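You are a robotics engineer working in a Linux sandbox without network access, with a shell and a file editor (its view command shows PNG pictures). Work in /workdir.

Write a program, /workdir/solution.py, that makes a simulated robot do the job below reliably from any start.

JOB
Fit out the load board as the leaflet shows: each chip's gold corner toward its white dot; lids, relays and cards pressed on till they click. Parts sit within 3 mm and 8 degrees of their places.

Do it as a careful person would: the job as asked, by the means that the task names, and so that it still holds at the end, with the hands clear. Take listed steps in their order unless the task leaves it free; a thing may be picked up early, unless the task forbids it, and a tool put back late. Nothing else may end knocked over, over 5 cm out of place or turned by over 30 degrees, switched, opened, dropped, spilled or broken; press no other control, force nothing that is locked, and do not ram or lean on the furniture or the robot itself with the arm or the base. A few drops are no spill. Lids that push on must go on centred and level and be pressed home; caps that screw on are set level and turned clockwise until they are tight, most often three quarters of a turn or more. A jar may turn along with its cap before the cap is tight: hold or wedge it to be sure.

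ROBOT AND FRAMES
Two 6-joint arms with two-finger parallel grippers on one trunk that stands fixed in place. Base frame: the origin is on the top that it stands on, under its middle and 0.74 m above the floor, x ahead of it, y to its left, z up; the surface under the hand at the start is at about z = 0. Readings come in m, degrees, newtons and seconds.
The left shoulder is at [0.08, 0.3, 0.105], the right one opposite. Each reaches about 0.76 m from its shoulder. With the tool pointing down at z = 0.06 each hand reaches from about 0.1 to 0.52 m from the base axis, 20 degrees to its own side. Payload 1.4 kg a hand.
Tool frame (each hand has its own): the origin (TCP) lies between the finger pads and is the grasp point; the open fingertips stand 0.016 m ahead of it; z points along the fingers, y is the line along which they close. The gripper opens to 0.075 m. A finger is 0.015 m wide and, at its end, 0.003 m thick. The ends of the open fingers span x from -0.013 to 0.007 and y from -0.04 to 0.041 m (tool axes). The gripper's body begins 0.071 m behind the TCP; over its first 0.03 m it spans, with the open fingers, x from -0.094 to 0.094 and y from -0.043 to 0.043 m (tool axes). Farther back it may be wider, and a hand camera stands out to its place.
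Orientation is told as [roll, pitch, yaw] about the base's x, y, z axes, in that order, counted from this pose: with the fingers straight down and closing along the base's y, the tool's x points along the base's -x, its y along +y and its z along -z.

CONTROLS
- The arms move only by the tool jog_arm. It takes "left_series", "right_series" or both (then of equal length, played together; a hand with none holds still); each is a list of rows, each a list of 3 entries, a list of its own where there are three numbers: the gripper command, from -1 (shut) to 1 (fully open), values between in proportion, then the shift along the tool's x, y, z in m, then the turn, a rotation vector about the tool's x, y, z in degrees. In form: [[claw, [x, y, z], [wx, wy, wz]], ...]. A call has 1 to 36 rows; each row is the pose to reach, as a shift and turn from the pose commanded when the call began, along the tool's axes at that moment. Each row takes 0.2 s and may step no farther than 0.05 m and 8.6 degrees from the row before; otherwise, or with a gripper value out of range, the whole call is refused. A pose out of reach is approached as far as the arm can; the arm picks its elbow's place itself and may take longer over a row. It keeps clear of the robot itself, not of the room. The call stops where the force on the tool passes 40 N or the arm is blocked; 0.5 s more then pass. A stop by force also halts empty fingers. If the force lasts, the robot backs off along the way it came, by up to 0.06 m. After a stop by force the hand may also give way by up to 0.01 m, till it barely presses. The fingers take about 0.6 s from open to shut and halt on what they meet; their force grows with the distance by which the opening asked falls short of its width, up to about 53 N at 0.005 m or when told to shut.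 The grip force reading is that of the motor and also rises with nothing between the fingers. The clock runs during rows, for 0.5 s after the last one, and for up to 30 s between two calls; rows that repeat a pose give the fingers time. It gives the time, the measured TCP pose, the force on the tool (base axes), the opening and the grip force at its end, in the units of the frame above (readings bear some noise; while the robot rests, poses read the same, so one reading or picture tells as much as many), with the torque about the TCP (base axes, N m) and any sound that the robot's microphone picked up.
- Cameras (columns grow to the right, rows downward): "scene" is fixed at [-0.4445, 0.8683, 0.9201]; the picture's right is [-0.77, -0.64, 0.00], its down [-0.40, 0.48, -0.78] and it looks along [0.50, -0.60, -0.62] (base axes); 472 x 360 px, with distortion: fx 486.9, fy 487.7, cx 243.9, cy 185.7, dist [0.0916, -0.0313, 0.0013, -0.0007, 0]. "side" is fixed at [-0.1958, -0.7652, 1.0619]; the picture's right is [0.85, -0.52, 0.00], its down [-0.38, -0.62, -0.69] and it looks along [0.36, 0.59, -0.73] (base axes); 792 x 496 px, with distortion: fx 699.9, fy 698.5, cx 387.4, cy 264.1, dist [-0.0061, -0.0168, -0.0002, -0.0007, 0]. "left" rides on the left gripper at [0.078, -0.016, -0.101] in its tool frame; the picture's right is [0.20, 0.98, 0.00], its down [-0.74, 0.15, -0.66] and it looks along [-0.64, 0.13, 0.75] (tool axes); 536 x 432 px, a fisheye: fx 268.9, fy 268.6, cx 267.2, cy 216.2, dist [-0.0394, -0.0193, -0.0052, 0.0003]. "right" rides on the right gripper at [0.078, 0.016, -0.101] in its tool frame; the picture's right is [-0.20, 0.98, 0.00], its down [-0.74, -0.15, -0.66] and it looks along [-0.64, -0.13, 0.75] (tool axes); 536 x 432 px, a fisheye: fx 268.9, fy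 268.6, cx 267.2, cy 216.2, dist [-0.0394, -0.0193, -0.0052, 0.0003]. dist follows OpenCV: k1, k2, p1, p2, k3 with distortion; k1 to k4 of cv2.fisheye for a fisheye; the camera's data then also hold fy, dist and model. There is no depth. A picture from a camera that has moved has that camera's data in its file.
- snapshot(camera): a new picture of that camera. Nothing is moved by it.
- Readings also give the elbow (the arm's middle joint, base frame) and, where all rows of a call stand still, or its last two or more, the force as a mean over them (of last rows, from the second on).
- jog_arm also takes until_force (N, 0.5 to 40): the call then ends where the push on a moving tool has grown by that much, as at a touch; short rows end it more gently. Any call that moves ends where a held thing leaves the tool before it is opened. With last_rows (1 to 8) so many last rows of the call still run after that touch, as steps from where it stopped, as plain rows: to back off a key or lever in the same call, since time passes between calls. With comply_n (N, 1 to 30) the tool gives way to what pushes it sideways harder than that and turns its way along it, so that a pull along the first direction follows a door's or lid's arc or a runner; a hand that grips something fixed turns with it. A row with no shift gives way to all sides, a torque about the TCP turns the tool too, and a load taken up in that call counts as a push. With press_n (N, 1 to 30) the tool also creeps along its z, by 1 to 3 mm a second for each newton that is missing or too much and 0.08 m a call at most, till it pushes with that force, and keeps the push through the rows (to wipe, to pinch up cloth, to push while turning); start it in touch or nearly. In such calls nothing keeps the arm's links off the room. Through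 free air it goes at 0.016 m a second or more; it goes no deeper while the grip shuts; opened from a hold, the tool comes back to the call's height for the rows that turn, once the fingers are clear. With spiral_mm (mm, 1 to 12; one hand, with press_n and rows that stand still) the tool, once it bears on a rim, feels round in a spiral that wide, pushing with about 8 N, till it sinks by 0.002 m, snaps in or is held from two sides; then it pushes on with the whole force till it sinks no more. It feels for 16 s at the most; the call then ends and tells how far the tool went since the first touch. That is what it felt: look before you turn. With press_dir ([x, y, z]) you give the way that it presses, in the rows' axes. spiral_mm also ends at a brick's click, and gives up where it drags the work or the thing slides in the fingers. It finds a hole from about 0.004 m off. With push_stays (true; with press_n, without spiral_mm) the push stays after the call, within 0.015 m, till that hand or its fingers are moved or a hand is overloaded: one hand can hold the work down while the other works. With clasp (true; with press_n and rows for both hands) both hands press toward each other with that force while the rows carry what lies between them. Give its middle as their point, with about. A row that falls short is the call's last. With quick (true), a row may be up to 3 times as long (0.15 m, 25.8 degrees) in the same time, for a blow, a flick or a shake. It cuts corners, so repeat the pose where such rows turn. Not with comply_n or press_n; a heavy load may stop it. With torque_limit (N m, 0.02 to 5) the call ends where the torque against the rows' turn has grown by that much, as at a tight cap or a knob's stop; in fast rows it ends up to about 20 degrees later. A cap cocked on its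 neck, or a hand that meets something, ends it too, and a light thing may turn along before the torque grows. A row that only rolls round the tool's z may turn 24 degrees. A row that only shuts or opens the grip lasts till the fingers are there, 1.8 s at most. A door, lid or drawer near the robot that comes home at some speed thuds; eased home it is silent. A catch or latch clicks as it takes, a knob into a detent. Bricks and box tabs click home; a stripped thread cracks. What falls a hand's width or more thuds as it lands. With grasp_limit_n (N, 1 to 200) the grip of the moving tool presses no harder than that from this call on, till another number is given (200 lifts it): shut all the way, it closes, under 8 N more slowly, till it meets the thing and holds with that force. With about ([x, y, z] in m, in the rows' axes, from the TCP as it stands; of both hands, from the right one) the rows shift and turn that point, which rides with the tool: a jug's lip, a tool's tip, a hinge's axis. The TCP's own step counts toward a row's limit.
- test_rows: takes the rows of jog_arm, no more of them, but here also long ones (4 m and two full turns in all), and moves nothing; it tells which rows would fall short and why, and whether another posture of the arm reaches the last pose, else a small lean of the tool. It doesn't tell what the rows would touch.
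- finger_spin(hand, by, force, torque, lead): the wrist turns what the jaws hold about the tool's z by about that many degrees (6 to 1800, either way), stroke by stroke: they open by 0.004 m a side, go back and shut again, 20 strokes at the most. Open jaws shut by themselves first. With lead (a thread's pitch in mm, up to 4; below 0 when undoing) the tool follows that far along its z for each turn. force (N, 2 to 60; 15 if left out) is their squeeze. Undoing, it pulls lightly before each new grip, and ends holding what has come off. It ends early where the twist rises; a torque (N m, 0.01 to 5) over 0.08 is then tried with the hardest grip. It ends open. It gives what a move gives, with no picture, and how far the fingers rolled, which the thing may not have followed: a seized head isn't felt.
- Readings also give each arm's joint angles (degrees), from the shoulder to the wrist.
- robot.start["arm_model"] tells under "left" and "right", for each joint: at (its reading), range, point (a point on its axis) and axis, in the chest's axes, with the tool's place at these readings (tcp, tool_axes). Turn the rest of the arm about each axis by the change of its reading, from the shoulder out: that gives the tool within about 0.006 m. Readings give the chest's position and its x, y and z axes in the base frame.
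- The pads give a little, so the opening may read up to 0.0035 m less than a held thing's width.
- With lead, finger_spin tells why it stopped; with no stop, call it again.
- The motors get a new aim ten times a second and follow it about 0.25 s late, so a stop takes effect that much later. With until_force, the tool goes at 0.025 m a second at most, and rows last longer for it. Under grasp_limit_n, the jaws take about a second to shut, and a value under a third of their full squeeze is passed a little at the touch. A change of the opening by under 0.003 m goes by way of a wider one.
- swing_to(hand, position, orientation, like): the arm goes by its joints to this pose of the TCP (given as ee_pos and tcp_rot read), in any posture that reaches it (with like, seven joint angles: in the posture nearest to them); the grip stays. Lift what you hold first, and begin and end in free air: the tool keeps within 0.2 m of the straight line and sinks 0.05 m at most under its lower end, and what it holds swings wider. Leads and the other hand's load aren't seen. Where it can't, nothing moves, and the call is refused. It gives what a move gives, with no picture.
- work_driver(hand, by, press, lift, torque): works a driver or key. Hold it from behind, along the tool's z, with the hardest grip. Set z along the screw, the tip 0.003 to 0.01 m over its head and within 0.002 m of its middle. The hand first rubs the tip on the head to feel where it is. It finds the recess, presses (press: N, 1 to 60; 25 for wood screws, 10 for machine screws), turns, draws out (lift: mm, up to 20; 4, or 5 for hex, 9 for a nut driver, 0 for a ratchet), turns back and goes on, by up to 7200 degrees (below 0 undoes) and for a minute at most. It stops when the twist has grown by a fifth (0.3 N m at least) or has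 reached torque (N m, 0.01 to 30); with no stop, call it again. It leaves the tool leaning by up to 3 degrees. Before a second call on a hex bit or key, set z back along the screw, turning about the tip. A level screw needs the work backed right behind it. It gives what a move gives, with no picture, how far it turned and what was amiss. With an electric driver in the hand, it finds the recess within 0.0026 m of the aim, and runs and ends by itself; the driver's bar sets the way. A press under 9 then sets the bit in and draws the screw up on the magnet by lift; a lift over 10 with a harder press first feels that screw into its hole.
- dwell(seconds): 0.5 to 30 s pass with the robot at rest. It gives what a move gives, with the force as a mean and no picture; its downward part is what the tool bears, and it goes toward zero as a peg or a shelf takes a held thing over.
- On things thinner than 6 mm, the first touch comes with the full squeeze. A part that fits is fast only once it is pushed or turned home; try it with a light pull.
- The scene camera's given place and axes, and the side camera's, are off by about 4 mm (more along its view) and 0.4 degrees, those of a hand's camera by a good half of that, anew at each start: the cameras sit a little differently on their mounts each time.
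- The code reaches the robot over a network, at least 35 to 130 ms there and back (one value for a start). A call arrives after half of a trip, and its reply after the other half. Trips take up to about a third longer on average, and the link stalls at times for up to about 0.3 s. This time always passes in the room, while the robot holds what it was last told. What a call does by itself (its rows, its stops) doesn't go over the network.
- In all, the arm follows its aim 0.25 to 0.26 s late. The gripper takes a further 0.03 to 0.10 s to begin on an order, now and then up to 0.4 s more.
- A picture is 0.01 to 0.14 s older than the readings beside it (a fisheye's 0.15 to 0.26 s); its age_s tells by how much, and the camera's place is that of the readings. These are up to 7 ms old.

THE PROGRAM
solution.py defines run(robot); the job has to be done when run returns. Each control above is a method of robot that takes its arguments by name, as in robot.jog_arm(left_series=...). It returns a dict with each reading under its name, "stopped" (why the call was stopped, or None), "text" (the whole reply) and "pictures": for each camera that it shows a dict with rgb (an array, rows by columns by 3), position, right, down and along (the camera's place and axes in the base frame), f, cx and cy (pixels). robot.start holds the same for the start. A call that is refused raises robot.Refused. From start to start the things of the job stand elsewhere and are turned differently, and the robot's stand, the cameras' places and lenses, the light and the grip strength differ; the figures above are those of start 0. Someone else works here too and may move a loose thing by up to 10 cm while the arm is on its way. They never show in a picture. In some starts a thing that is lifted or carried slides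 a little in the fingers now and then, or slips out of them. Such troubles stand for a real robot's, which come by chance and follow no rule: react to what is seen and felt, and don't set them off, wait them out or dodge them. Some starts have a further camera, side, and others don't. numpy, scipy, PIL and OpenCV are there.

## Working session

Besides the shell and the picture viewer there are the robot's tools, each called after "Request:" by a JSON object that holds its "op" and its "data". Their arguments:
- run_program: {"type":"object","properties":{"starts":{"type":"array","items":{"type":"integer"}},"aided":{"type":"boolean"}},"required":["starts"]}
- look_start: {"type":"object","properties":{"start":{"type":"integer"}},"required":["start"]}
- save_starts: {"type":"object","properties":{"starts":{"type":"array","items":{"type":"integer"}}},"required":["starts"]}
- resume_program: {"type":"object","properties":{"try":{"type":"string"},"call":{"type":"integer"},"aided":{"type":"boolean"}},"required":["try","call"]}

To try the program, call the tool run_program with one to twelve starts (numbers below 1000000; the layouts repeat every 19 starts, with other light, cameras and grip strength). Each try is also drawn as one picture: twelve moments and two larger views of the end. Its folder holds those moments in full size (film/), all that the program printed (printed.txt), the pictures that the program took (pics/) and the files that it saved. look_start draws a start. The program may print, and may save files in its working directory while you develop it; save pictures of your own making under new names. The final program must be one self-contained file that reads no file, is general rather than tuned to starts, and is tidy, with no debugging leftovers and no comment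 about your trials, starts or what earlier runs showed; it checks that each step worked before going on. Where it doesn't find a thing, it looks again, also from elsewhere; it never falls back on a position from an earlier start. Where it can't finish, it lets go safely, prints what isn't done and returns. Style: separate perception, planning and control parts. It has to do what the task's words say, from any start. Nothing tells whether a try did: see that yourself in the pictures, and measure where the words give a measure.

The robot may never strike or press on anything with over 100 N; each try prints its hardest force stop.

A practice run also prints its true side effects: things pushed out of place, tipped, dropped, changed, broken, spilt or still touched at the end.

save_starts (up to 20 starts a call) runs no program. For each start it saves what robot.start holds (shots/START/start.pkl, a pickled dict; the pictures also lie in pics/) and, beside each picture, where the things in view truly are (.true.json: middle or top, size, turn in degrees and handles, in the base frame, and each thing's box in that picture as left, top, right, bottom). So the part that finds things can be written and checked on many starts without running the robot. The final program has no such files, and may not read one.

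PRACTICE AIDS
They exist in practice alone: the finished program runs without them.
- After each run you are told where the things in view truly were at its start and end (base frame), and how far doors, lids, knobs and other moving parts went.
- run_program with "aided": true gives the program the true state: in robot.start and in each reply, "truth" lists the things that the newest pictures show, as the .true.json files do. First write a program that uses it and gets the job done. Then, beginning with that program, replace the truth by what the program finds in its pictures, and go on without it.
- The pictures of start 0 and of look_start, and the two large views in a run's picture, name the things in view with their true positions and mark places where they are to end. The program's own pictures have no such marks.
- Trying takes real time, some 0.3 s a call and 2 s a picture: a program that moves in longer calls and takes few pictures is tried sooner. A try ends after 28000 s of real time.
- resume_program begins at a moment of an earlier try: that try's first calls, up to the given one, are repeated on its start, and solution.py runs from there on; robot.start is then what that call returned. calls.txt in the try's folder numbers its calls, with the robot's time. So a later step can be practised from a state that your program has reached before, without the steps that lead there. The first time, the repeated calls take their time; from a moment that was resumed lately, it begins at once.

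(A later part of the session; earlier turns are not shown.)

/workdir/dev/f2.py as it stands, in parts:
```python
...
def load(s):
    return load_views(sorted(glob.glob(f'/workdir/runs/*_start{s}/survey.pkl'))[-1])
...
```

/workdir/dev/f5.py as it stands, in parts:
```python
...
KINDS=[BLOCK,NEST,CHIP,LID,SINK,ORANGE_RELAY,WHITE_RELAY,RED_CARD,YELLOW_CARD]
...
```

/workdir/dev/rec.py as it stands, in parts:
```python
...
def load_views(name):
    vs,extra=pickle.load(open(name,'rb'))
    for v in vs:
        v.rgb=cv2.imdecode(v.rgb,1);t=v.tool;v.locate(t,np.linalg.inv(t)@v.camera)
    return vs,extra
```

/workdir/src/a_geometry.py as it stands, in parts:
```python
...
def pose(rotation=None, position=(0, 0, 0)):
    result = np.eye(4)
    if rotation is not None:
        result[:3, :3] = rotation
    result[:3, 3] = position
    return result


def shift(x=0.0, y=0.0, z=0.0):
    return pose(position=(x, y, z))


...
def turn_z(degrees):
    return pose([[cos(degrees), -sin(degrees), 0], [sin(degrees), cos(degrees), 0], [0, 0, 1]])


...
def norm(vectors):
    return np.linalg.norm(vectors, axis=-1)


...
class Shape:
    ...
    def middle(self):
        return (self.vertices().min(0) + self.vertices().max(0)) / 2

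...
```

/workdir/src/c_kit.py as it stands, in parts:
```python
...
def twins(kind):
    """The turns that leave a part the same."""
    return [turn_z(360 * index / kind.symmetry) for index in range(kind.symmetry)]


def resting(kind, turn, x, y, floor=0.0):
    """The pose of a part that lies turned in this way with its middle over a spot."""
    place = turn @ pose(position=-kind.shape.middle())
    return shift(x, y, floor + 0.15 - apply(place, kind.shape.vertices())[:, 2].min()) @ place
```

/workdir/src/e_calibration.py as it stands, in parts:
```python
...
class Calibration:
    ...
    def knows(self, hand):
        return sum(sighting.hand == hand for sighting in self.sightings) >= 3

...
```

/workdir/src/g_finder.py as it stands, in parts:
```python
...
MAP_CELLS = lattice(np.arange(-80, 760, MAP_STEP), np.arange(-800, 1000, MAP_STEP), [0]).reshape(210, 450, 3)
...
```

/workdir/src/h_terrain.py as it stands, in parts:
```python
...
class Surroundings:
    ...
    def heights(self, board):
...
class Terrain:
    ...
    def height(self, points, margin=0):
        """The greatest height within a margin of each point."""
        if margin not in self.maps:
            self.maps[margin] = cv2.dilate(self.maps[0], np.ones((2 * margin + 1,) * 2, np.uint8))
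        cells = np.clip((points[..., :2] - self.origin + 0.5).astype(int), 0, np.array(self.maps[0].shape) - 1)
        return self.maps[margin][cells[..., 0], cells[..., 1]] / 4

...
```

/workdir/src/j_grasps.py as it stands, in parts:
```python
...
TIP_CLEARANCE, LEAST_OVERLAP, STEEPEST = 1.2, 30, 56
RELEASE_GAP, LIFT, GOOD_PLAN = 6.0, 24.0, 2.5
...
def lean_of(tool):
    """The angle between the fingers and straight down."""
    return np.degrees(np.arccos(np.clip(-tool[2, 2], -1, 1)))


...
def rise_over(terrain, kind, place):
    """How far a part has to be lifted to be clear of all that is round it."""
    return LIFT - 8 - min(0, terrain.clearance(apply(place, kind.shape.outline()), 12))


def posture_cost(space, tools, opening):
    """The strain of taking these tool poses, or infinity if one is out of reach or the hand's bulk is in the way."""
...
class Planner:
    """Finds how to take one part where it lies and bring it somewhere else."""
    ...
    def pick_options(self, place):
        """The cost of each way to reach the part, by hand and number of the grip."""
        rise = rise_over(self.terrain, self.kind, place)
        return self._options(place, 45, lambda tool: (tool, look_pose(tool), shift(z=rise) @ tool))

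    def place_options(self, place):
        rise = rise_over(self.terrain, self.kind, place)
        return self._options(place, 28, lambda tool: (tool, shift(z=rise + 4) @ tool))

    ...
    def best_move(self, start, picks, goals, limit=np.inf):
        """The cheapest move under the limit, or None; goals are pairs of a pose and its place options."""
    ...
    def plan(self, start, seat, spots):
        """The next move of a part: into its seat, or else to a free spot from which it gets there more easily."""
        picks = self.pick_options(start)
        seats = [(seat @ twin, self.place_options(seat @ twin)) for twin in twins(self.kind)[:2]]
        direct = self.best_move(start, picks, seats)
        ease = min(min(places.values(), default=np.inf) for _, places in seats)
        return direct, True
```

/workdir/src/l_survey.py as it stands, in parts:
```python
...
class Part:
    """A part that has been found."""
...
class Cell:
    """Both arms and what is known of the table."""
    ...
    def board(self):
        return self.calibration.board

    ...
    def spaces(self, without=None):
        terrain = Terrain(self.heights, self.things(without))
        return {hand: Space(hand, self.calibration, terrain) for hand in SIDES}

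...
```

```bash
cd /workdir; cat src/j_grasps.py src/k_arm.py src/l_survey.py; cat solution.py; cat dev/rec.py dev/f5.py dev/f3.py dev/base.py
```

```text
from i_motion import *


# ======================================================================================================================
# Planning: grips, and moves of parts
# ======================================================================================================================

PAD_POINTS = lattice(np.arange(-8, 6), [0], np.arange(1.5, 16))
PAD_MIDDLE = np.array([-2.5, 0, 10.0])
GRIP_SLIDES = lattice(np.arange(-6, 6.1, 1.5), [0], np.arange(-7, 7.1, 0.75))
TIP_CLEARANCE, LEAST_OVERLAP, STEEPEST = 1.2, 30, 56
RELEASE_GAP, LIFT, GOOD_PLAN = 6.0, 24.0, 2.5

# frame: the tool's pose in the part's frame.
Grip = namedtuple("Grip", "frame hold")
Move = namedtuple("Move", "cost hand grip opening goal")


def lean_of(tool):
    """The angle between the fingers and straight down."""
    return np.degrees(np.arccos(np.clip(-tool[2, 2], -1, 1)))


def centred_grips(kind):
    """The grips with the pads on the middles of two faces, at all tilts about the line of closing."""
    return [Grip(shift(z=(hold.bottom + hold.top) / 2) @ turn_z(hold.heading + flip) @ turn_y(tilt) @ pose(TOOL_DOWN)
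                 @ pose(position=-PAD_MIDDLE), hold)
            for hold in kind.holds for flip in (0, 180) for tilt in np.arange(-180, 180, 7.5)]


def look_pose(tool):
    """Where the hand waits over a part to look at it."""
    return shift(z=18) @ tool @ shift(z=-32)


def rise_over(terrain, kind, place):
    """How far a part has to be lifted to be clear of all that is round it."""
    return LIFT - 8 - min(0, terrain.clearance(apply(place, kind.shape.outline()), 12))


def posture_cost(space, tools, opening):
    """The strain of taking these tool poses, or infinity if one is out of reach or the hand's bulk is in the way."""
    cost = 0.0
    for tool in tools:
        joints = space.joints(tool)
        margin = min(joint_margin(joints), joints[2] - JOINT_LOW[2] - 5)
        room = space.bulk_clearance(joints, tool, opening) if margin > 1.5 else -1
        if room < 0:
            return np.inf
        cost = max(cost, max(0, 12 - margin) / 8 + max(0, 10 - room) / 10 + max(0, 45 - joints[2]) / 50)
    return cost


def finger_room(terrain, tool, openings, margins):
    """For each slide of the grip, the widest of the margins that the fingers' ends keep from things, or zero."""
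    skin = np.vstack([finger_skin(opening) for opening in openings])
    points = apply(tool, skin[skin[:, 2] > -25] + GRIP_SLIDES[:, None])
    return np.max([margin * (terrain.clearance(points, margin) >= TIP_CLEARANCE) for margin in margins], 0)


def overlap_cost(grip):
    """For each slide of the grip, how poorly the pads cover the faces."""
    hold = grip.hold
    points = apply(turn_z(-hold.heading) @ grip.frame, PAD_POINTS + GRIP_SLIDES[:, None])[..., [0, 2]]
    points -= (0, (hold.bottom + hold.top) / 2)
    half = np.array([hold.length, hold.top - hold.bottom]) / 2
    covered = np.clip(half + 0.5 - abs(points), 0, 1).prod(-1)
    area = covered.sum(1)
    off_centre = abs((points * covered[..., None]).sum(1) / (area[:, None] + 1e-6)) @ (0.12, 0.06)
    overhang = np.maximum(0, -points[..., 1].min(1) - half[1] + TIP_CLEARANCE)
    return np.where(area < LEAST_OVERLAP, np.inf, 60 / (area + 1e-6) + off_centre + 0.25 * overhang)


class Planner:
    """Finds how to take one part where it lies and bring it somewhere else."""

    def __init__(self, spaces, kind):
        self.spaces, self.kind = spaces, kind
        self.terrain = next(iter(spaces.values())).terrain
        self.grips = centred_grips(kind)

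    def pick_options(self, place):
        """The cost of each way to reach the part, by hand and number of the grip."""
        rise = rise_over(self.terrain, self.kind, place)
        return self._options(place, 45, lambda tool: (tool, look_pose(tool), shift(z=rise) @ tool))

    def place_options(self, place):
        rise = rise_over(self.terrain, self.kind, place)
        return self._options(place, 28, lambda tool: (tool, shift(z=rise + 4) @ tool))

    def _options(self, place, easy_lean, poses):
        options = {}
        for number, grip in enumerate(self.grips):
            tool = place @ grip.frame
            if lean_of(tool) < STEEPEST:
                for hand, space in self.spaces.items():
                    cost = posture_cost(space, poses(shift(z=2) @ tool), min(FULL_OPENING, grip.hold.width + 12))
                    if cost < np.inf:
                        options[hand, number] = cost + (lean_of(tool) / easy_lean) ** 2
        return options

    def fitted(self, hand, grip, start, goal):
        """Slides a grip to where it holds best while the fingers have room at both ends of the move."""
        width, best = grip.hold.width, Move(np.inf, hand, grip, 0, goal)
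        room = finger_room(self.terrain, goal @ grip.frame, (width, width + RELEASE_GAP), (1, 2, 3))
        costs = grip.hold.cost + overlap_cost(grip) + np.array([np.inf, 0.5, 0.2, 0])[room]
        for gap, gap_cost in ((16, 0), (10, 0.3), (6, 0.8)):
            room = finger_room(self.terrain, start @ grip.frame, (width + 2, width + gap), (1, 2, 3))
            total = costs + gap_cost + np.array([np.inf, 1.2, 0.4, 0])[room]
            if total.min() < best.cost:
                slid = grip._replace(frame=grip.frame @ pose(position=GRIP_SLIDES[total.argmin()]))
                best = Move(total.min(), hand, slid, width + gap, goal)
        return best

    def best_move(self, start, picks, goals, limit=np.inf):
        """The cheapest move under the limit, or None; goals are pairs of a pose and its place options."""
        ranked = sorted((picks[key] + cost, key, index) for index, (_, places) in enumerate(goals)
                        for key, cost in places.items() if key in picks)
        best = None
        for cost, (hand, number), index in ranked:
            if cost + 0.4 > limit:
                break
            move = self.fitted(hand, self.grips[number], start, goals[index][0])
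            if cost + move.cost < limit:
                limit = cost + move.cost
                best = move._replace(cost=limit)
        return best

    def plan(self, start, seat, spots):
        """The next move of a part: into its seat, or else to a free spot from which it gets there more easily."""
        picks = self.pick_options(start)
        seats = [(seat @ twin, self.place_options(seat @ twin)) for twin in twins(self.kind)[:2]]
        direct = self.best_move(start, picks, seats)
        ease = min(min(places.values(), default=np.inf) for _, places in seats)
        return direct, True
from j_grasps import *


# ======================================================================================================================
# Control: one arm
# ======================================================================================================================

JOINT_STIFFNESS = np.array([80, 80, 80, 10, 10, 10]) * 1000 * np.radians(1) ** 2
JOINT_FRICTION = np.array([0.2, 0.5, 0.38, 0.22, 0.32, 0.34])
JOINT_PLAY = np.array([0.1, 0, 0, 0, 0, 0])


class Stopped(Exception):
    """A move ended early."""


def read_tool(reply, hand):
    rotation = Rotation.from_euler("xyz", reply[hand + "_tcp_rot"], degrees=True).as_matrix() @ TOOL_DOWN
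    return pose(rotation, 1000 * np.array(reply[hand + "_ee_pos"]))


def read_mount(reply, hand):
    picture = reply["pictures"][hand]
    axes = Rotation.from_matrix(np.array([picture["right"], picture["down"], picture["along"]]).T).as_matrix()
    return invert(read_tool(reply, hand)) @ pose(axes, 1000 * np.array(picture["position"]))


class Lag:
    """By how much each joint trails its command, either way. What is learnt of it holds only close by."""

    def __init__(self):
        self.extra = {1: np.zeros(6), -1: np.zeros(6)}

    def expected(self, directions, moves):
        extra = np.where(directions > 0, self.extra[1], self.extra[-1])
        return JOINT_FRICTION * directions + extra * np.exp(-abs(moves) / 2)

    def learn(self, lags, directions, moves):
        for way, extra in self.extra.items():
            extra *= np.exp(-abs(moves) / 2)
            extra += 0.7 * (directions == way) * (np.clip(lags - way * JOINT_FRICTION, -0.6, 0.6) - extra)


class Arm:
    """Moves one arm to true poses, making up for its errors and its friction."""

    def __init__(self, robot, hand, calibration):
        self.robot, self.hand, self.calibration = robot, hand, calibration
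        self.reply, self.lag = robot.start, Lag()
        self.readings = inverse_kinematics(hand, read_tool(robot.start, hand))
        self.command, self.swing_side = None, 0.0
        self.opening_asked, self.table_colour, self.sounds = FULL_OPENING, TABLE_RGB, ""

    @property
    def tool(self):
        return self.calibration.tool(self.hand, self.readings, self.swing_side)

    @property
    def joints(self):
        """The readings, with the first joint's play taken out."""
        return self.readings - JOINT_PLAY * self.swing_side

    @property
    def opening(self):
        return 1000 * self.reply[self.hand + "_width"]

    def _take(self, reply):
        readings = inverse_kinematics(self.hand, read_tool(reply, self.hand))
        self.swing_side = np.clip(self.swing_side + (readings[0] - self.readings[0]) / JOINT_PLAY[0], -1, 1)
        self.reply, self.readings = reply, readings
        self.sounds += reply["text"]

    def rest(self):
        """Commands the pose that the arm has, so that the command is known and the arm pushes on nothing."""
        tool = forward_kinematics(self.hand, self.readings)
        orientation = Rotation.from_matrix(tool[:3, :3] @ TOOL_DOWN).as_euler("xyz", degrees=True)
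        self.command = self.readings.copy()
        self._take(self.robot.swing_to(hand=self.hand, position=(tool[:3, 3] / 1000).tolist(),
                                       orientation=orientation.tolist()))

    def send(self, commands, **options):
        """Plays joint commands as rows."""
        if self.command is None:
            self.rest()
        commands = [posture for pair in zip([self.command] + commands, commands)
                    for posture in postures_between(self.hand, pair, 46, 8.2)]
        claw = float(np.clip(2 * self.opening_asked / FULL_OPENING - 1, -1, 1))
        for first in range(0, len(commands), 36):
            back = invert(forward_kinematics(self.hand, self.command))
            twists = [to_twist(back @ forward_kinematics(self.hand, joints)) for joints in commands[first:first + 36]]
            rows = [[claw, (twist[:3] / 1000).tolist(), np.degrees(twist[3:]).tolist()] for twist in twists]
            self._take(self.robot.jog_arm(**{self.hand + "_series": rows}, **options))
            self.command = commands[first:first + 36][-1]
            if self.reply["stopped"]:
                self.command = None
                raise Stopped(self.reply["stopped"])

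    def follow(self, way, free=True, **options):
        """Takes the joints through a list of postures, leading each by the lag to be expected."""
        if self.command is None:
            self.rest()
        start, previous, command = self.readings, self.joints, self.command
        commands, directions = [], np.zeros(6)
        for joints in way:
            moving = abs(joints - previous) > 0.04
            directions = np.where(moving, np.sign(joints - previous), directions)
            previous = np.where(moving, joints, previous)
            ahead = joints + JOINT_PLAY * directions + self.lag.expected(directions, joints - start)
            command = np.where(directions != 0, ahead, np.clip(command, joints - JOINT_FRICTION, joints + JOINT_FRICTION))
            commands.append(command)
        self.send(commands + [command], **options)
        self.lag.learn(self.command - self.readings, directions * free, self.readings - start)

    def straight(self, *tools, step=12.0, **options):
        """Moves the tool in straight lines through true poses."""
        way = []
        for start, end in zip((self.tool, *tools), tools):
            count = int(max(norm(end[:3, 3] - start[:3, 3]) / step, angle_between(start, end) / 5)) + 1
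            way += [self.calibration.joints(self.hand, blend(start, end, share)) for share in np.linspace(0, 1, count + 1)[1:]]
        self.follow([np.clip(joints, JOINT_LOW - 1, JOINT_HIGH + 1) for joints in way], **options)

    def settle(self, tool, tolerance, tries=2):
        """Corrects what is left of an error after a move."""
        for _ in range(tries):
            if norm(self.tool[:3, 3] - tool[:3, 3]) > tolerance:
                self.straight(tool)

    def set_opening(self, opening, **options):
        self.opening_asked = opening
        if self.command is None:
            self.rest()
        self.send([self.command] * 2, **options)

    def look(self):
        picture = self.robot.snapshot(camera=self.hand)["pictures"][self.hand]
        view = self.calibration.locate(View(picture, self.hand, self.readings, self.swing_side, self.opening))
        colour = table_colour(view)
        view.table_colour = self.table_colour = self.table_colour if colour is None else colour
        return view
from k_arm import *


# ======================================================================================================================
# Control: the survey of the table
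# ======================================================================================================================

class Unfinished(Exception):
    """The job, or a step of it, cannot be done."""


class Part:
    """A part that has been found."""

    def __init__(self, kind, place):
        self.kind, self.pose = kind, place

    @property
    def middle(self):
        return apply(self.pose, self.kind.shape.middle())


class Cell:
    """Both arms and what is known of the table."""

    def __init__(self, robot):
        self.calibration = Calibration({hand: read_mount(robot.start, hand) for hand in SIDES})
        self.arms = {hand: Arm(robot, hand, self.calibration) for hand in SIDES}
        self.surroundings, self.heights = Surroundings(), assumed_heights()
        self.tray, self.loose, self.seated = None, [], {}
        self.working = set(SIDES)

    @property
    def board(self):
        return self.calibration.board

    def seated_things(self, board=None):
        return [(step.kind.shape, (self.board if board is None else board) @ step.seat) for step in self.seated.values()]

    def things(self, without=None):
        """The shapes and poses of all that is known to be on the table."""
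        things = [(shape, place) for shape, place in ((BOARD, self.board), (TRAY, self.tray)) if place is not None]
        return things + self.seated_things() + [(part.kind.shape, part.pose) for part in self.loose if part is not without]

    def spaces(self, without=None):
        terrain = Terrain(self.heights, self.things(without))
        return {hand: Space(hand, self.calibration, terrain) for hand in SIDES}

    def travel(self, hand, joints, load=np.zeros((0, 3)), without=None):
        """Takes an arm to a posture through free air, after parking the other."""
        spaces = self.spaces(without)
        for other in self.working - {hand}:
            self._travel(spaces[other], parked_joints(other))
        self.working = {hand}
        self._travel(spaces[hand], joints, load)

    def _travel(self, space, joints, load=np.zeros((0, 3))):
        arm = self.arms[space.hand]
        way, clearance = space.route(arm.joints, joints, max(arm.opening, arm.opening_asked), load)
        if clearance < -12:
            raise Stopped("no clear way")
        arm.follow(way)

    def look_from(self, hand, joints):
        self.travel(hand, joints)
        return self.arms[hand].look()

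    def park(self):
        for hand in sorted(self.working):
            self._travel(self.spaces()[hand], parked_joints(hand))
        self.working = set()


class Survey:
    """Calibrates the arms on the board and looks over the table."""

    def __init__(self, cell):
        self.cell, self.calibration, self.views, self.sighted = cell, cell.calibration, [], []
        spaces = cell.spaces()
        self.viewpoints = {hand: [joints for joints in viewpoints(hand)
                                  if spaces[hand].travel_clearance(joints, FULL_OPENING, np.zeros((0, 3))) > 5]
                           for hand in SIDES}

    def take(self, hand, joints):
        self.views.append(self.cell.look_from(hand, joints))
        return self.views[-1]

    def relocate(self):
        for view in self.views:
            self.calibration.locate(view)

    def imagined(self, hand, joints):
        """A view as it would be from a posture, without its picture."""
        view = copy.copy(next(view for view in self.views if view.hand == hand))
        view.camera = self.calibration.tool(hand, joints) @ self.calibration.mount(hand)
        view.to_camera = invert(view.camera)
        return view

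    def find_board(self):
        for swing in (20, -15, 50):
            for hand, side in SIDES.items():
                self.take(hand, np.array([-side * swing, -15, 92, 78, 0, 0.0]))
            spots = blob_spots(colour_map(self.views, "green", BOARD_TOP), 124, 250, 1, MAP_CELLS[..., 0] < 400)
            if len(spots) and any(view.shows(spots[0] + flat_offsets(120, 30)).mean() > 0.6 for view in self.views):
                self.calibration.board = shift(*spots[0][:2], BOARD_TOP)
                return
        raise Unfinished("the board was not found")

    def board_share(self, view):
        """How much of the board a view shows from near enough."""
        spots = apply(self.cell.board, lattice(np.linspace(-60, 60, 4), np.linspace(-120, 120, 7), [0]))
        return view.shows(spots).mean() * (norm(view.eye - self.cell.board[:3, 3]) < 470)

    def sight(self, view):
        """Adds a view of the board to the calibration."""
        if view not in self.sighted and self.board_share(self.calibration.locate(view)) > 0.45:
            fit = sight_board(view, self.cell.board, self.calibration.doubt(view))
            if fit is not None:
                self.calibration.add_board(view, fit)
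                self.sighted.append(view)

    def calibration_postures(self, hand, count):
        """The postures with the board well in sight that tell most about the arm's errors."""
        options = []
        for joints in self.viewpoints[hand]:
            view = self.imagined(hand, joints)
            if self.board_share(view) > 0.7:
                camera, twists = self.calibration.camera_jacobian(hand, joints)
                noise = POSE_NOISE * max(1, norm(view.eye - self.cell.board[:3, 3]) / 260) ** 2
                options.append((joints, (adjoint(invert(camera)) @ twists) / noise[:, None]))
        information, chosen = np.diag(ERROR_SPREADS ** -2), []
        for _ in range(min(count, len(options))):
            gains = [np.linalg.slogdet(information + rows.T @ rows)[1] for _, rows in options]
            joints, rows = options.pop(int(np.argmax(gains)))
            information += rows.T @ rows
            chosen.append(joints)
        return chosen

    def covering_postures(self, wanted, count):
        """Postures that add most to the sight of the wanted spots, as pairs of hand and joints."""
        def worth(view):
            return view.shows(wanted) * np.clip((340 / norm(wanted - view.eye)) ** 2 - 0.25, 0, 1)

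        options = [(hand, joints) for hand in SIDES for joints in self.viewpoints[hand] if joints[4] == 0]
        worths = np.array([worth(self.imagined(*option)) for option in options])
        cover, chosen = sum((worth(view) for view in self.views), np.zeros(len(wanted))), []
        while len(chosen) < count:
            gains = (np.exp(-1.5 * cover) * (1 - np.exp(-1.5 * worths))).mean(1)
            if gains.max() < 0.006:
                break
            chosen.append(options[gains.argmax()])
            cover += worths[gains.argmax()]
            worths[gains.argmax()] = 0
        return chosen

    def in_turn(self, hand, postures):
        """The postures in an order that keeps the way short."""
        postures, here = list(postures), self.cell.arms[hand].joints
        while postures:
            here = postures.pop(int(np.argmin([norm((joints - here) * (2, 1, 1, 1, 1, 1)) for joints in postures])))
            yield here

    def calibrate(self):
        for hand in reversed(SIDES):
            for joints in self.in_turn(hand, self.calibration_postures(hand, 6)):
                self.sight(self.take(hand, joints))
            self.relocate()
        if not self.calibration.sightings:
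            raise Unfinished("the board was not found")

    def overlook(self, wanted, count):
        chosen = self.covering_postures(wanted, count)
        for hand in sorted(SIDES, key=lambda hand: hand not in self.cell.working):
            for joints in self.in_turn(hand, [joints for owner, joints in chosen if owner == hand]):
                self.take(hand, joints)

    def work_area(self):
        spots = lattice(np.arange(10, 620, 25), np.arange(-560, 561, 25) + self.cell.board[1, 3], [0])
        return spots[np.min([norm(spots - arm_base(hand)) for hand in SIDES], 0) < 660]

    def run(self):
        self.find_board()
        self.calibrate()
        self.overlook(self.work_area(), 16)
        for hand in SIDES:
            own = [view for view in self.views if view.hand == hand]
            self.calibration.add_fingers(hand, fit_fingers(own[:8], self.calibration.mount(hand)))
        self.relocate()
import os;os.environ['OMP_NUM_THREADS']=os.environ['OPENBLAS_NUM_THREADS']='1'
import sys,time,resource;sys.path[:0]=['/workdir/src','/workdir/dev']
from l_survey import *
from rec import *
np.set_printoptions(precision=2,suppress=True,linewidth=170)
def run(robot):
    t=time.time();cell=Cell(robot);s=Survey(cell);E=[]
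    f=Arm.follow
    def follow(self,way,**k):
        f(self,way,**k);E.append(self.joints-way[-1])
    Arm.follow=follow
    try: s.run()
    finally:
        save_views('survey.pkl',s.views,dict(cal=cell.calibration))
    print(len(s.views),dict(Counter(x.hand for x in cell.calibration.sightings)),cell.board[:3,3],round(time.time()-t),round(time.process_time()),np.std(E,0),resource.getrusage(0).ru_maxrss//1024)
import pickle,cv2,numpy as np,copy,os
def save_views(name,views,extra):
    vs=[]
    for v in views:
        v=copy.copy(v);v.rgb=cv2.imencode('.png',v.rgb)[1];v.zones=None;vs.append(v)
    pickle.dump((vs,extra),open(name,'wb'))
def load_views(name):
    vs,extra=pickle.load(open(name,'rb'))
    for v in vs:
        v.rgb=cv2.imdecode(v.rgb,1);t=v.tool;v.locate(t,np.linalg.inv(t)@v.camera)
    return vs,extra
from f2 import *
from base import truth
import json
KINDS=[BLOCK,NEST,CHIP,LID,SINK,ORANGE_RELAY,WHITE_RELAY,RED_CARD,YELLOW_CARD]
TN={'chip':'set-up chip','red card':'red plug-in card','yellow card':'yellow plug-in card'}
def alltruth(s):
    T=[]
    for f in glob.glob(f'/workdir/shots/{s}/pics/*.true.json'):
        for t in json.load(open(f))['things']:
            if not any(u['name']==t['name'] and norm(np.array(u['centre'])-t['centre'])<.003 for u in T): T.append(t)
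    return T
def one(s):
    vs,ex=load_views(f'sv/{s}.pkl');cal=ex['cal'];vs=[v for v in vs if cal.knows(v.hand)]
    t=time.time();tr=find_tray(vs,cal.board);T=alltruth(s);out=f'{s} tray {tr.quality:.2f}'
    others=[(BOARD,cal.board),(TRAY,tr.pose)];R=[];su=Surroundings()
    for v in vs: su.add(v,others)
    area=su.open_area()
    for k in KINDS:
        n=sum(st.kind is k for st in STEPS);ms=find_parts(k,vs,cal.board,tr.pose,area,n,others)
        tt=np.array([u['centre'] for u in T if u['name']==TN.get(k.name,k.name)]).reshape(-1,3)*1000
        for i,m in enumerate(ms):
            c=apply(m.pose,k.shape.middle());d=tt-c;d=d[norm(d).argmin()] if len(d) else np.ones(3)*99;R.append((k,i<n,m,d))
    off=np.median([d for k,ok,m,d in R if norm(d)<25],0)*(1,1,0)
    for k in KINDS:
        out+=' | '+k.name[:3]+k.name[-1]
        for kk,ok,m,d in R:
            if kk is k: e=norm(d-off);out+=' %s%.2f'%('' if ok else '/',m.quality)+('' if (e<6 if ok else e>20) else '(!%d)'%e)
    print(out,round(time.time()-t),'s',flush=True)
    su=Surroundings();known=others+[(k.shape,m.pose) for k,ok,m,d in R]
    for v in vs: su.add(v,known)
    pickle.dump((su,known),open(f'sv/su{s}.pkl','wb'))
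    pickle.dump((tr,[(k.name,ok,m) for k,ok,m,d in R]),open(f'sv/found{s}.pkl','wb'))
if __name__=='__main__':
    from multiprocessing import Pool
    Pool(2).map(one,[int(a) for a in sys.argv[1:]] or range(19),1)
from f2 import *
from base import start
import types
def replay(s,verbose=False):
    vs,ex=load(s);old=ex['cal'];cal=Calibration(old.given_mounts)
    sv=Survey.__new__(Survey);sv.calibration=cal;sv.views=vs;sv.sighted=[];sv.cell=types.SimpleNamespace()
    type_=type('C',(),dict(board=property(lambda self:cal.board)));sv.cell=type_()
    for v in vs: cal.locate(v)
    spots=blob_spots(colour_map(vs[:2],"green",BOARD_TOP),124,250,1,MAP_CELLS[...,0]<400);cal.board=shift(*spots[0][:2],BOARD_TOP)
    out='';t=time.time()
    for v in vs:
        sh=sv.board_share(cal.locate(v));sv.sight(v);out+=(v.hand[0].upper() if v in sv.sighted else '.' if sh<=.45 else v.hand[0])
    for v in vs: sv.sight(v)
    for h in SIDES:
        own=[v for v in vs if v.hand==h];f=fit_fingers(own[:8],cal.mount(h));cal.add_fingers(h,f);out+=' %.2f'%f.support
    res=np.array([to_twist(invert(cal.board)@cal.locate(v).camera@g.seen)/TWIST_UNITS for v,g in zip(sv.sighted,cal.sightings)])
    for v in vs: cal.locate(v)
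    print(s,out,len(sv.sighted),spots[0][:2],cal.board[:2,3],np.sqrt((res**2).mean(0)),round(time.time()-t),[cal.errors[h][9:12].round(1) for h in SIDES],flush=True)
    save_views(f'/workdir/dev/sv/{s}.pkl',vs,dict(cal=cal))
os.makedirs('sv',exist_ok=True)
if __name__=='__main__':
    from multiprocessing import Pool
    Pool(2).map(replay,[int(a) for a in sys.argv[1:]],1)
import numpy as np, cv2, pickle, json
from scipy.spatial.transform import Rotation as Rot
R0=np.diag([-1.,1,-1])
def rot(rpy): return Rot.from_euler('xyz',rpy,degrees=True).as_matrix()@R0
def rpy(R): return Rot.from_matrix(R@R0).as_euler('xyz',degrees=True)
def T_(R=np.eye(3),p=(0,0,0)):
    T=np.eye(4);T[:3,:3]=R;T[:3,3]=p;return T
def rv(v): return cv2.Rodrigues(np.asarray(v,float))[0]
def logR(R): return Rot.from_matrix(R).as_rotvec()
def inv(T): return T_(T[:3,:3].T,-T[:3,:3].T@T[:3,3])
def Rz(d): return rv([0,0,np.radians(d)])
def Ry(d): return rv([0,np.radians(d),0])
def Rx(d): return rv([np.radians(d),0,0])
def app(T,P): return np.asarray(P)@T[:3,:3].T+T[:3,3]
def camT(p):
    R=np.array([p['right'],p['down'],p['along']]).T
    u,s,vt=np.linalg.svd(R)
    return T_(u@vt,p['position'])
def proj(p,X):
    X=np.asarray(X,float);d=p['dist']
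    if p['model']=='fisheye':
        r=np.hypot(X[...,0],X[...,1])+1e-12;th=np.arctan2(r,X[...,2]);t2=th*th
        s=th*(1+t2*(d[0]+t2*(d[1]+t2*(d[2]+t2*d[3]))))/r
        x,y=X[...,0]*s,X[...,1]*s
    else:
        a,b=X[...,0]/X[...,2],X[...,1]/X[...,2];r2=a*a+b*b
        k=1+r2*(d[0]+r2*(d[1]+r2*d[4]))
        x=a*k+2*d[2]*a*b+d[3]*(r2+2*a*a);y=b*k+d[2]*(r2+2*b*b)+2*d[3]*a*b
    return np.stack([p['f']*x+p['cx'],p['fy']*y+p['cy']],-1)
def ray(p,uv):
    uv=np.asarray(uv,float);d=p['dist']
    x=(uv[...,0]-p['cx'])/p['f'];y=(uv[...,1]-p['cy'])/p['fy']
    if p['model']=='fisheye':
        r=np.hypot(x,y)+1e-12;th=r.copy()
        for _ in range(10):
            t2=th*th;th=r/(1+t2*(d[0]+t2*(d[1]+t2*(d[2]+t2*d[3]))))
        return np.stack([np.sin(th)*x/r,np.sin(th)*y/r,np.cos(th)],-1)
    a,b=x.copy(),y.copy()
    for _ in range(10):
        r2=a*a+b*b;k=1+r2*(d[0]+r2*(d[1]+r2*d[4]))
        a,b=(x-2*d[2]*a*b-d[3]*(r2+2*a*a))/k,(y-d[2]*(r2+2*b*b)-2*d[3]*a*b)/k
    v=np.stack([a,b,np.ones_like(a)],-1);return v/np.linalg.norm(v,axis=-1,keepdims=True)
def fk(m,q,chest=(0,0,0.105)):
    T=np.eye(4)
    for i in range(7):
        a=np.array(m['axis'][i]);
        if not a.any(): continue
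        R=rv(a/np.linalg.norm(a)*np.radians(q[i]-m['at'][i]));p=np.array(m['point'][i])
        T=T@T_(R,p-R@p)
    return T_(p=chest)@T@T_(np.array(m['tool_axes']).T,m['tcp'])
def tool(r,h): return T_(rot(r[h+'_tcp_rot']),r[h+'_ee_pos'])
def start(s): return pickle.load(open(f'/workdir/shots/{s}/start.pkl','rb'))
def truth(s,c='side'): return json.load(open(f'/workdir/shots/{s}/pics/000_{c}.true.json'))['things']
```

View /workdir/start0/pics/000_side.png

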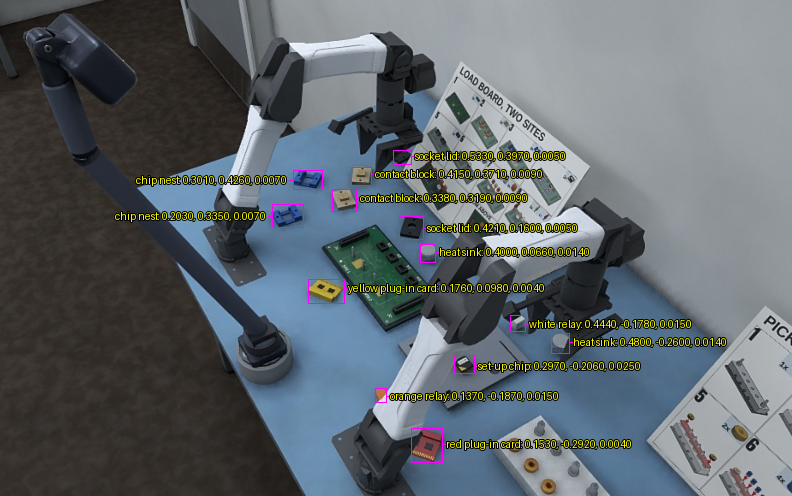

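```bash
cd /workdir; cat dev/models.py dev/viz.py dev/f2.py dev/f7.py | head -120; ls v | tail -50; cat runs/011_start18/calls.txt | head; df -h /workdir | tail -1; nproc; free -m
```

```text
from cal_old import *
def O(q): return type('o',(),q)
def board(q):
    g=O(q);S=Shape(3.0)
    S.solid(0,0,g.pw,g.pl,g.fz,0);S.rectangle(0,0,0,g.pw,g.pl);S.box(0,0,g.fw,g.fl,g.fb,g.fz)
    for s in(-1,1):
        S.rectangle(g.sx,s*g.sy,0,g.pad,g.pad);S.circle(g.dx,s*g.sy+g.dy,0,g.dr);S.rectangle(g.sx,s*g.sy,0,g.ow,g.ol,True)
        for t in(-1,1): S.cylinder(g.px,s*g.py+t*g.pp,g.pr,0,g.ph)
        for k in(g.k1,g.k2):
            S.box(g.kx,s*k,g.kw,g.kl,0,g.kh);S.rectangle(g.kx,s*k,g.kh,g.kiw,g.kil)
        S.box(g.jx,s*g.jy,g.jl,g.jw,0,g.jh);S.rectangle(g.jx,s*g.jy,g.jh,g.jil,g.jiw)
    return S
def block(q):
    g=O(q);S=Shape(1.8);S.box(0,0,g.w,g.l,g.z0,g.h);S.box(0,0,g.b,g.b,g.h,g.bh)
    for s in(-1,1): S.circle(0,s*g.hy,g.h,g.hr)
    return S
def lid(q):
    g=O(q);S=Shape(1.8);S.box(0,0,g.w,g.l,g.z0,g.h);S.circle(0,0,g.h,g.r)
    for s in(-1,1): S.circle(0,s*g.hy,g.h,g.hr)
    return S
def nest(q):
    g=O(q);S=Shape(1.8);L,W=g.l/2,g.w/2;S.solid(0,0,g.w,g.l,0,g.f);S.rectangle(0,0,g.z0,g.w,g.l);S.rectangle(0,0,g.f,g.win,g.win)
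    for s in(-1,1):
        S.circle(0,s*g.hy,g.h,g.hr);S.solid(0,s*(L+g.p)/2,g.w,L-g.p,0,g.h)
        o=[(W,L),(W,g.c),(g.p,g.c),(g.p,g.p),(-g.p,g.p),(-g.p,g.c),(-W,g.c),(-W,L)]
        S.loop([(x,s*y,g.h) for x,y in [(W,L),(W,g.c),(g.pt,g.c),(g.pt,g.pt),(-g.pt,g.pt),(-g.pt,g.c),(-W,g.c),(-W,L)]])
        for k in range(1,6): S.line((o[k][0],s*o[k][1],g.f),(o[k+1][0],s*o[k+1][1],g.f))
        S.line((s*W,-g.c,g.f),(s*W,g.c,g.f))
        for t in(-1,1):
            S.solid(t*(g.p+W)/2,s*(g.c+L)/2,W-g.p,L-g.c,0,g.h);S.line((t*W,s*L,0),(t*W,s*L,g.h))
            for x in(W,g.p): S.line((t*x,s*g.c,g.f),(t*x,s*g.c,g.h))
    return S
def chip(q):
    g=O(q);S=Shape(1.5);S.solid(0,0,g.l,g.l,0,g.s);S.rectangle(0,0,0,g.l,g.l);S.solid(0,0,g.m,g.m,g.s,g.h);S.rectangle(0,0,g.h,g.m,g.m);S.rectangle(g.lx,g.ly,g.h,g.lw,g.lh)
    S.loop([(-g.t0,g.t0,g.h),(g.t1,g.t0,g.h),(-g.t0,-g.t1,g.h)])
    return S
def sink(q):
    g=O(q);S=Shape(1.5);S.cylinder(0,0,g.r,g.z,g.h);S.cylinder(0,0,g.sr,0,g.z)
    return S
def relay(q):
    g=O(q);S=Shape(1.5);S.box(0,0,g.w,g.l,g.z,g.h);S.box(0,0,g.pw,g.pl,0,g.z)
    return S
def card(q):
    g=O(q);S=Shape(1.8);S.box(0,0,g.l,g.hw,g.hz,g.h);S.box(0,0,g.pl,g.t,0,g.hz)
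    for s in(-1,1):
        for t in(-1,1): S.box(t*g.cy,s*(g.t/2+g.ct/2),g.cw,g.ct,g.cz-g.ch/2,g.cz+g.ch/2)
    return S
P=dict(board=(board,'',dict(pw=123.5,pl=249.5,fw=133.8,fl=261.8,fz=-4.1,fb=-14.5,sx=-26,sy=44,pad=22,ow=44.6,ol=58.8,dx=-54,dy=25.2,dr=3.1,kx=40.1,k1=19,k2=57,kw=18,kl=22.9,kh=8.1,kiw=8.6,kil=14.9,jx=0,jy=108,jw=12,jl=68,jh=11.3,jiw=2.9,jil=56.8,px=-26,py=44,pp=22,pr=2.4,ph=30),0),
 block=(block,'contact block',dict(z0=.1,l=56,w=42,h=9.8,b=19.75,bh=16.2,hy=22,hr=2.8),17),
 lid=(lid,'socket lid',dict(z0=.3,l=56,w=42,h=8.7,r=9.27,hy=22,hr=2.8),9),
 nest=(nest,'chip nest',dict(z0=.2,pt=15.3,l=56,w=42,h=12.8,f=3.5,win=21.7,p=14,c=10.5,hy=22,hr=2.8),13),
 chip=(chip,'set-up chip',dict(l=27,m=25.7,s=1.5,h=5,lx=4,ly=-1.4,lw=8.5,lh=19.5,t0=12.8,t1=-1),5),
 sink=(sink,'heat sink',dict(r=16,h=28,z=12,sr=8.5),28),
 relay=(relay,'relay',dict(l=21,w=16,h=30,z=8,pl=14,pw=8),30),
 card=(card,'card',dict(l=56,pl=56,h=47,hz=36.6,hw=10.2,t=1.6,ct=1.5,cy=12,cw=13,ch=11.5,cz=22),47))
def fingers(w=75):
    S=Shape(3.0)
    for s in(-1,1):
        f=lambda p:finger_points(p,s,w)
        S.line(f(TIP_INNER),f(TIP_OUTER));S.line(f(TIP_OUTER),f(KNUCKLE));S.line(f(KNUCKLE),f(FINGER_SHOULDER));S.line(f(TIP_BACK),f(FINGER_BACK));S.line(f(TIP_INNER),f((6.07,3.01,-53.6)))
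    return S
def draw(v,S,T,z=3,box=400,others=(),held=False):
    pts=visible_edges(v,S,T,others,held);u=v.project(apply(T,pts[0]));c=v.project(apply(T,S.middle()))
    A=np.array([[z,0,box/2-z*c[0]],[0,z,box/2-z*c[1]]]);im=cv2.warpAffine(v.rgb[:,:,::-1].copy(),A,(box,box),flags=cv2.INTER_CUBIC);im=(255*(im/255.)**.7).astype(np.uint8)
    if len(u)>3:
        e=find_edges(v,T,pts,2)
        for q,r in zip(u,abs(e.offsets).min(1)): cv2.circle(im,tuple(np.round((A@[*q,1])*8).astype(int)),7,(0,255,0) if r<.7 else (0,0,255),-1,cv2.LINE_AA,3)
    return np.ascontiguousarray(im[::-1,::-1])
from base import *
def crop(p,uv,fov=26,n=400,up=None):
    z=ray(p,np.array(uv,float));u=np.array([0,-1.,0]) if up is None else up
    x=np.cross(u,z);x/=np.linalg.norm(x);y=np.cross(z,x)
    g=(np.arange(n)-n/2+.5)/(n/2)*np.tan(np.radians(fov/2))
    X=z+g[None,:,None]*x+g[:,None,None]*y
    m=proj(p,X).astype(np.float32)
    return cv2.remap(p['rgb'][:,:,::-1].copy(),m[...,0],m[...,1],cv2.INTER_CUBIC)
def sheet(ims,cols,name,gamma=1.0):
    h=max(i.shape[0] for i in ims);w=max(i.shape[1] for i in ims)
    rows=(len(ims)+cols-1)//cols;S=np.zeros((rows*h,cols*w,3),np.uint8)
    for k,i in enumerate(ims): S[k//cols*h:k//cols*h+i.shape[0],k%cols*w:k%cols*w+i.shape[1]]=i
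    if gamma!=1: S=(255*(S/255.)**gamma).astype(np.uint8)
    cv2.imwrite('/workdir/v/'+name+'.png',S)
def log(run): return pickle.load(open(f'/workdir/runs/{run}/log.pkl','rb'))
def ortho(p,C,x0,x1,y0,y1,z,res=0.0002):
    # image: up=+x, left=+y
    xs=np.arange(x1,x0,-res);ys=np.arange(y1,y0,-res)
    X=np.stack(np.broadcast_arrays(xs[:,None],ys[None,:],z),-1)
    m=proj(p,app(inv(C),X)).astype(np.float32)
    return cv2.remap(p['rgb'][:,:,::-1].copy(),m[...,0],m[...,1],cv2.INTER_CUBIC)
def grid(im,x1,y1,res,step=0.02):
    im=im.copy()
    for k in range(-50,50):
        v=int(round((x1-k*step)/res));u=int(round((y1-k*step)/res))
        if 0<=v<im.shape[0]: cv2.line(im,(0,v),(12,v),(0,0,255));cv2.putText(im,'%d'%round(k*step*1000),(14,v+4),0,.4,(0,255,255))
        if 0<=u<im.shape[1]: cv2.line(im,(u,0),(u,12),(0,0,255));cv2.putText(im,'%d'%round(k*step*1000),(u-10,24),0,.4,(0,255,255))
    return im
import os;os.environ['OMP_NUM_THREADS']='1'
import sys,time,glob;sys.path[:0]=['/workdir/src']
from l_survey import *
from rec import *
from viz import sheet
np.set_printoptions(precision=2,suppress=True,linewidth=170)
def load(s):
    return load_views(sorted(glob.glob(f'/workdir/runs/*_start{s}/survey.pkl'))[-1])
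if __name__=='__main__':
    vs,ex=load(int(sys.argv[1]))
    sheet([cv2.resize(v.rgb[:330,:,::-1],None,fx=.6,fy=.6) for v in vs],4,'sv',.8)
    print(ex['cal'].errors)
from f5 import *
ims=[]
for s in map(int,sys.argv[1:]):
    su,known=pickle.load(open(f'sv/su{s}.pkl','rb'));h=su.heights(known[0][1]);T=Terrain(h,known).maps[0][::2,::2]/4
    im=cv2.applyColorMap(np.clip(np.sqrt(T/200)*255,0,255).astype(np.uint8),cv2.COLORMAP_JET);b=cv2.resize(su.bare().astype(np.uint8),None,fx=2,fy=2,interpolation=0)
    im[(T==0)&(b==0)]=60;im=cv2.resize(im[::-1,::-1],None,fx=.7,fy=.7,interpolation=cv2.INTER_AREA);cv2.putText(im,str(s),(5,20),0,.6,(255,255,255));ims.append(im)
sheet(ims,2,'sv')
a.png
a0.png
a005.png
a007.png
a009.png
a1.png
b.png
b0.png
b1.png
c.png
m_block.png
m_card.png
m_chip.png
m_lid.png
m_nest.png
m_relay.png
m_sink.png
ramp.png
side0.png
side1.png
side2.png
side3.png
side4.png
sv.png
sv1.png
1 2.6 s swing_to
2 6.6 s jog_arm
3 7.4 s swing_to
4 10.2 s jog_arm
5 10.2 s snapshot
6 14.6 s jog_arm
7 19.2 s jog_arm
8 19.3 s snapshot
9 21.7 s jog_arm
10 21.7 s snapshot
/dev/vda        252G  2.2G   79G   3% /
2
               total        used        free      shared  buff/cache   available
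Mem:            3987         349        3533          13         323        3638
Swap:              0           0           0
```

```bash
cd /workdir; python - <<'E'
import re
s=open('src/j_grasps.py').read()
i=s.index('    def plan(self, start, seat, spots):')
s=s[:i]+'''    def plan(self, start, seat, spots):
        """The next move of a part, into its seat or to a free spot on the way there, and whether it is the last."""
        picks = self.pick_options(start)
        seats = [(seat @ twin, self.place_options(seat @ twin)) for twin in twins(self.kind)[:2]]
        best, final = self.best_move(start, picks, seats), True
        limit = best.cost - DETOUR_COST if best else np.inf
        ease = min(min(places.values(), default=np.inf) for _, places in seats)
        for stage in self.stages(spots) if picks and ease < np.inf else ():
            if limit < ease + GOOD_PLAN:
                break
            there = self.best_move(start, picks, [(stage, self.place_options(stage, picks))], 2 * limit)
            if there:
                on = self.best_move(stage, self.pick_options(stage), seats, limit - there.cost / 2)
                if on:
                    best, final, limit = there, False, on.cost + there.cost / 2
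        return best, final

    def stages(self, spots):
        """The poses in which the part may be set down on the way."""
        for spot, lie, heading in itertools.product(spots, self.kind.lies[:3], range(0, 360, 45)):
            if heading < 360 / self.kind.symmetry or abs(lie[2, 2]) < 0.99:
                yield resting(self.kind, turn_z(heading) @ lie, *spot[:2])
'''
s=s.replace('''    def place_options(self, place):
        rise = rise_over(self.terrain, self.kind, place)
        return self._options(place, 28, lambda tool: (tool, shift(z=rise + 4) @ tool))

    def _options(self, place, easy_lean, poses):
        options = {}
        for number, grip in enumerate(self.grips):
            tool = place @ grip.frame
            if lean_of(tool) < STEEPEST:
                for hand, space in self.spaces.items():
                    cost = posture_cost(space, poses(shift(z=2) @ tool), min(FULL_OPENING, grip.hold.width + 12))
                    if cost < np.inf:
                        options[hand, number] = cost + (lean_of(tool) / easy_lean) ** 2
        return options
''','''    def place_options(self, place, among=None):
        rise = rise_over(self.terrain, self.kind, place)
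        return self._options(place, 28, lambda tool: (tool, shift(z=rise + 4) @ tool), among)

    def _options(self, place, easy_lean, poses, among=None):
        options = {}
        for hand, number in among or itertools.product(self.spaces, range(len(self.grips))):
            grip = self.grips[number]
            tool = place @ grip.frame
            if lean_of(tool) < STEEPEST:
                cost = posture_cost(self.spaces[hand], poses(shift(z=2) @ tool), min(FULL_OPENING, grip.hold.width + 12))
                if cost < np.inf:
                    options[hand, number] = cost + (lean_of(tool) / easy_lean) ** 2
        return options
''')
s=s.replace("RELEASE_GAP, LIFT, GOOD_PLAN = 6.0, 24.0, 2.5","RELEASE_GAP, LIFT = 6.0, 24.0\nGOOD_PLAN, DETOUR_COST = 2.0, 1.5")
open('src/j_grasps.py','w').write(s)
s=open('src/h_terrain.py').read()
s+='''

def free_spots(surroundings, terrain, board, count):
    """Spots of bare table with room round them, spread out from the board."""
    bare = cv2.erode(surroundings.bare().astype(np.uint8), np.ones((19, 19), np.uint8))
    spots = MAP_CELLS[::3, ::3][bare[::3, ::3] > 0]
    spots = spots[(terrain.height(spots, 42) < 3) & (terrain.height(spots, 80) < 50) & (spots[:, 0] > 90)]
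    chosen = []
    for spot in spots[np.argsort(norm(spots - board[:3, 3]))]:
        if len(chosen) < count and all(norm(spot - other) > 70 for other in chosen):
            chosen.append(spot)
    return chosen
'''
open('src/h_terrain.py','w').write(s)
E
cat > dev/g1.py <<'E'
from f5 import *
KN={k.name:k for k in KINDS}
def world(s):
    vs,ex=load_views(f'sv/{s}.pkl');cal=ex['cal'];su,known=pickle.load(open(f'sv/su{s}.pkl','rb'));tr,found=pickle.load(open(f'sv/found{s}.pkl','rb'))
    c=Cell.__new__(Cell);c.calibration=cal;c.surroundings=su;c.heights=su.heights(cal.board);c.tray=tr.pose;c.seated={};c.loose=[Part(KN[n],m.pose) for n,ok,m in found]
    return c,vs
def one(s):
    c,vs=world(s);out=[];t0=time.time()
    for st in STEPS:
        t=time.time();best=None
        for p in [p for p in c.loose if p.kind is st.kind][:1]:
            txt=''
            for hop in range(3):
                sp={h:x for h,x in c.spaces(p).items() if c.calibration.knows(h)}
                m,fin=Planner(sp,p.kind).plan(p.pose,c.board@st.seat,free_spots(c.surroundings,next(iter(sp.values())).terrain,c.board,12))
                if m is None: txt+=' NONE@%d,%d'%tuple(p.middle[:2]);break
                txt+=' %s%.1f(%d/%d,g%d)'%(m.hand[0],m.cost,lean_of(p.pose@m.grip.frame),lean_of(m.goal@m.grip.frame),m.opening-m.grip.hold.width)
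                p.pose=m.goal
                if fin: break
            c.loose.remove(p);c.seated[st.name]=st
            out.append(st.kind.name.split()[-1][:3]+txt+('[%ds]'%(time.time()-t) if time.time()-t>3 else ''))
    print(s,'board',c.board[:2,3].round(),round(time.time()-t0),'s:',' | '.join(out),flush=True)
if __name__=='__main__':
    from multiprocessing import Pool
    Pool(2).map(one,[int(a) for a in sys.argv[1:]] or range(19),1)
E
cd dev; timeout 560 python f5.py 1 4 6 7 8 10 11 13 14 15 16 17 18 2>&1 | cut -c1-250
```

```text
4 tray 2.19 | conk 2.27 2.22 | chit 2.23 2.22 | chip 2.09 1.90 | socd 2.19 2.14 | heak 2.33 1.95 | oray 2.32 1.89 1.79 | whiy 2.29(!18) | redd 2.19 | yeld 2.36 19 s
1 tray 2.34 | conk 2.39 2.20 | chit 2.22 2.08 | chip 1.98 1.93 | socd 2.39 2.31 | heak 2.23 1.97 | oray 2.30 2.05 1.98 | whiy 2.24 | redd 2.50 | yeld 2.37 25 s
6 tray 2.36 | conk 2.32 2.20 | chit 2.37 2.28 | chip 1.99 1.94 | socd 2.36 2.27 | heak 2.15 2.08 | oray 2.13 2.12 1.92 | whiy 2.40 | redd 2.47 | yeld 2.10 31 s
7 tray 2.26 | conk 2.48 2.31 | chit 2.15 2.06 | chip 2.04 1.95 | socd 2.21 2.14 | heak 2.10 1.57 | oray 2.13 2.05 1.92 | whiy 2.38 | redd 2.39 | yeld 2.47 25 s
8 tray 2.39 | conk 2.45 2.08 | chit 2.40 2.30 | chip 1.99 1.84 | socd 2.37 2.12 | heak 2.26 2.05 | oray 2.18 1.98 1.98(!226) | whiy 2.44 | redd 2.38 | yeld 2.48 27 s
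10 tray 2.20 | conk 2.34 2.30 | chit 2.23 2.15 | chip 2.06 1.99 | socd 2.33 2.29 | heak 2.31 2.26 | oray 2.12 2.08 1.99 | whiy 2.39 | redd 2.49 | yeld 2.50 32 s
11 tray 2.47 | conk 2.16 2.14 | chit 2.32 2.24 | chip 2.04 2.04 | socd 2.38 2.11 | heak 2.24 2.16 | oray 2.12 2.06 2.03 | whiy 2.05 | redd 2.26 | yeld 2.51 37 s
13 tray 2.39 | conk 2.33 2.11 | chit 2.31 2.29 | chip 2.10 2.07 | socd 2.39 2.30 | heak 2.29 2.11 | oray 2.20 2.11 2.02 | whiy 2.18 | redd 2.32 | yeld 2.50 35 s
15 tray 2.29 | conk 2.35 2.00 | chit 2.17 2.03 | chip 2.02 1.87 | socd 2.31 2.13 | heak 2.35 2.22 | oray 2.25 2.11 1.90 | whiy 2.33 | redd 2.32 | yeld 2.38 31 s
14 tray 2.44 | conk 2.29 2.22 | chit 2.35 2.26 | chip 2.29 2.09 | socd 2.40 2.25 | heak 2.24 1.93 | oray 2.25 2.17 1.83 | whiy 2.43 | redd 2.35 | yeld 2.30 36 s
16 tray 2.32 | conk 2.17 1.99 | chit 2.13 2.09 | chip 2.27 2.11 | socd 2.26 2.25 | heak 2.24 2.03 | oray 2.13 2.09 1.88 | whiy 2.07 | redd 2.24 | yeld 2.36 36 s
17 tray 2.26 | conk 2.31 2.18 | chit 2.35 2.16 | chip 2.34 2.24 | socd 2.31 2.27 | heak 2.23 2.05 | oray 2.13 2.02 1.99 | whiy 1.59(!418) | redd 2.45 | yeld 2.38 42 s
18 tray 2.41 | conk 2.24 2.23 | chit 2.30 2.24 | chip 2.10 2.01 | socd 2.32 2.29 | heak 2.38 2.35 | oray 2.21 2.03 1.93 | whiy 2.27 | redd 2.26 | yeld 2.51 34 s
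```

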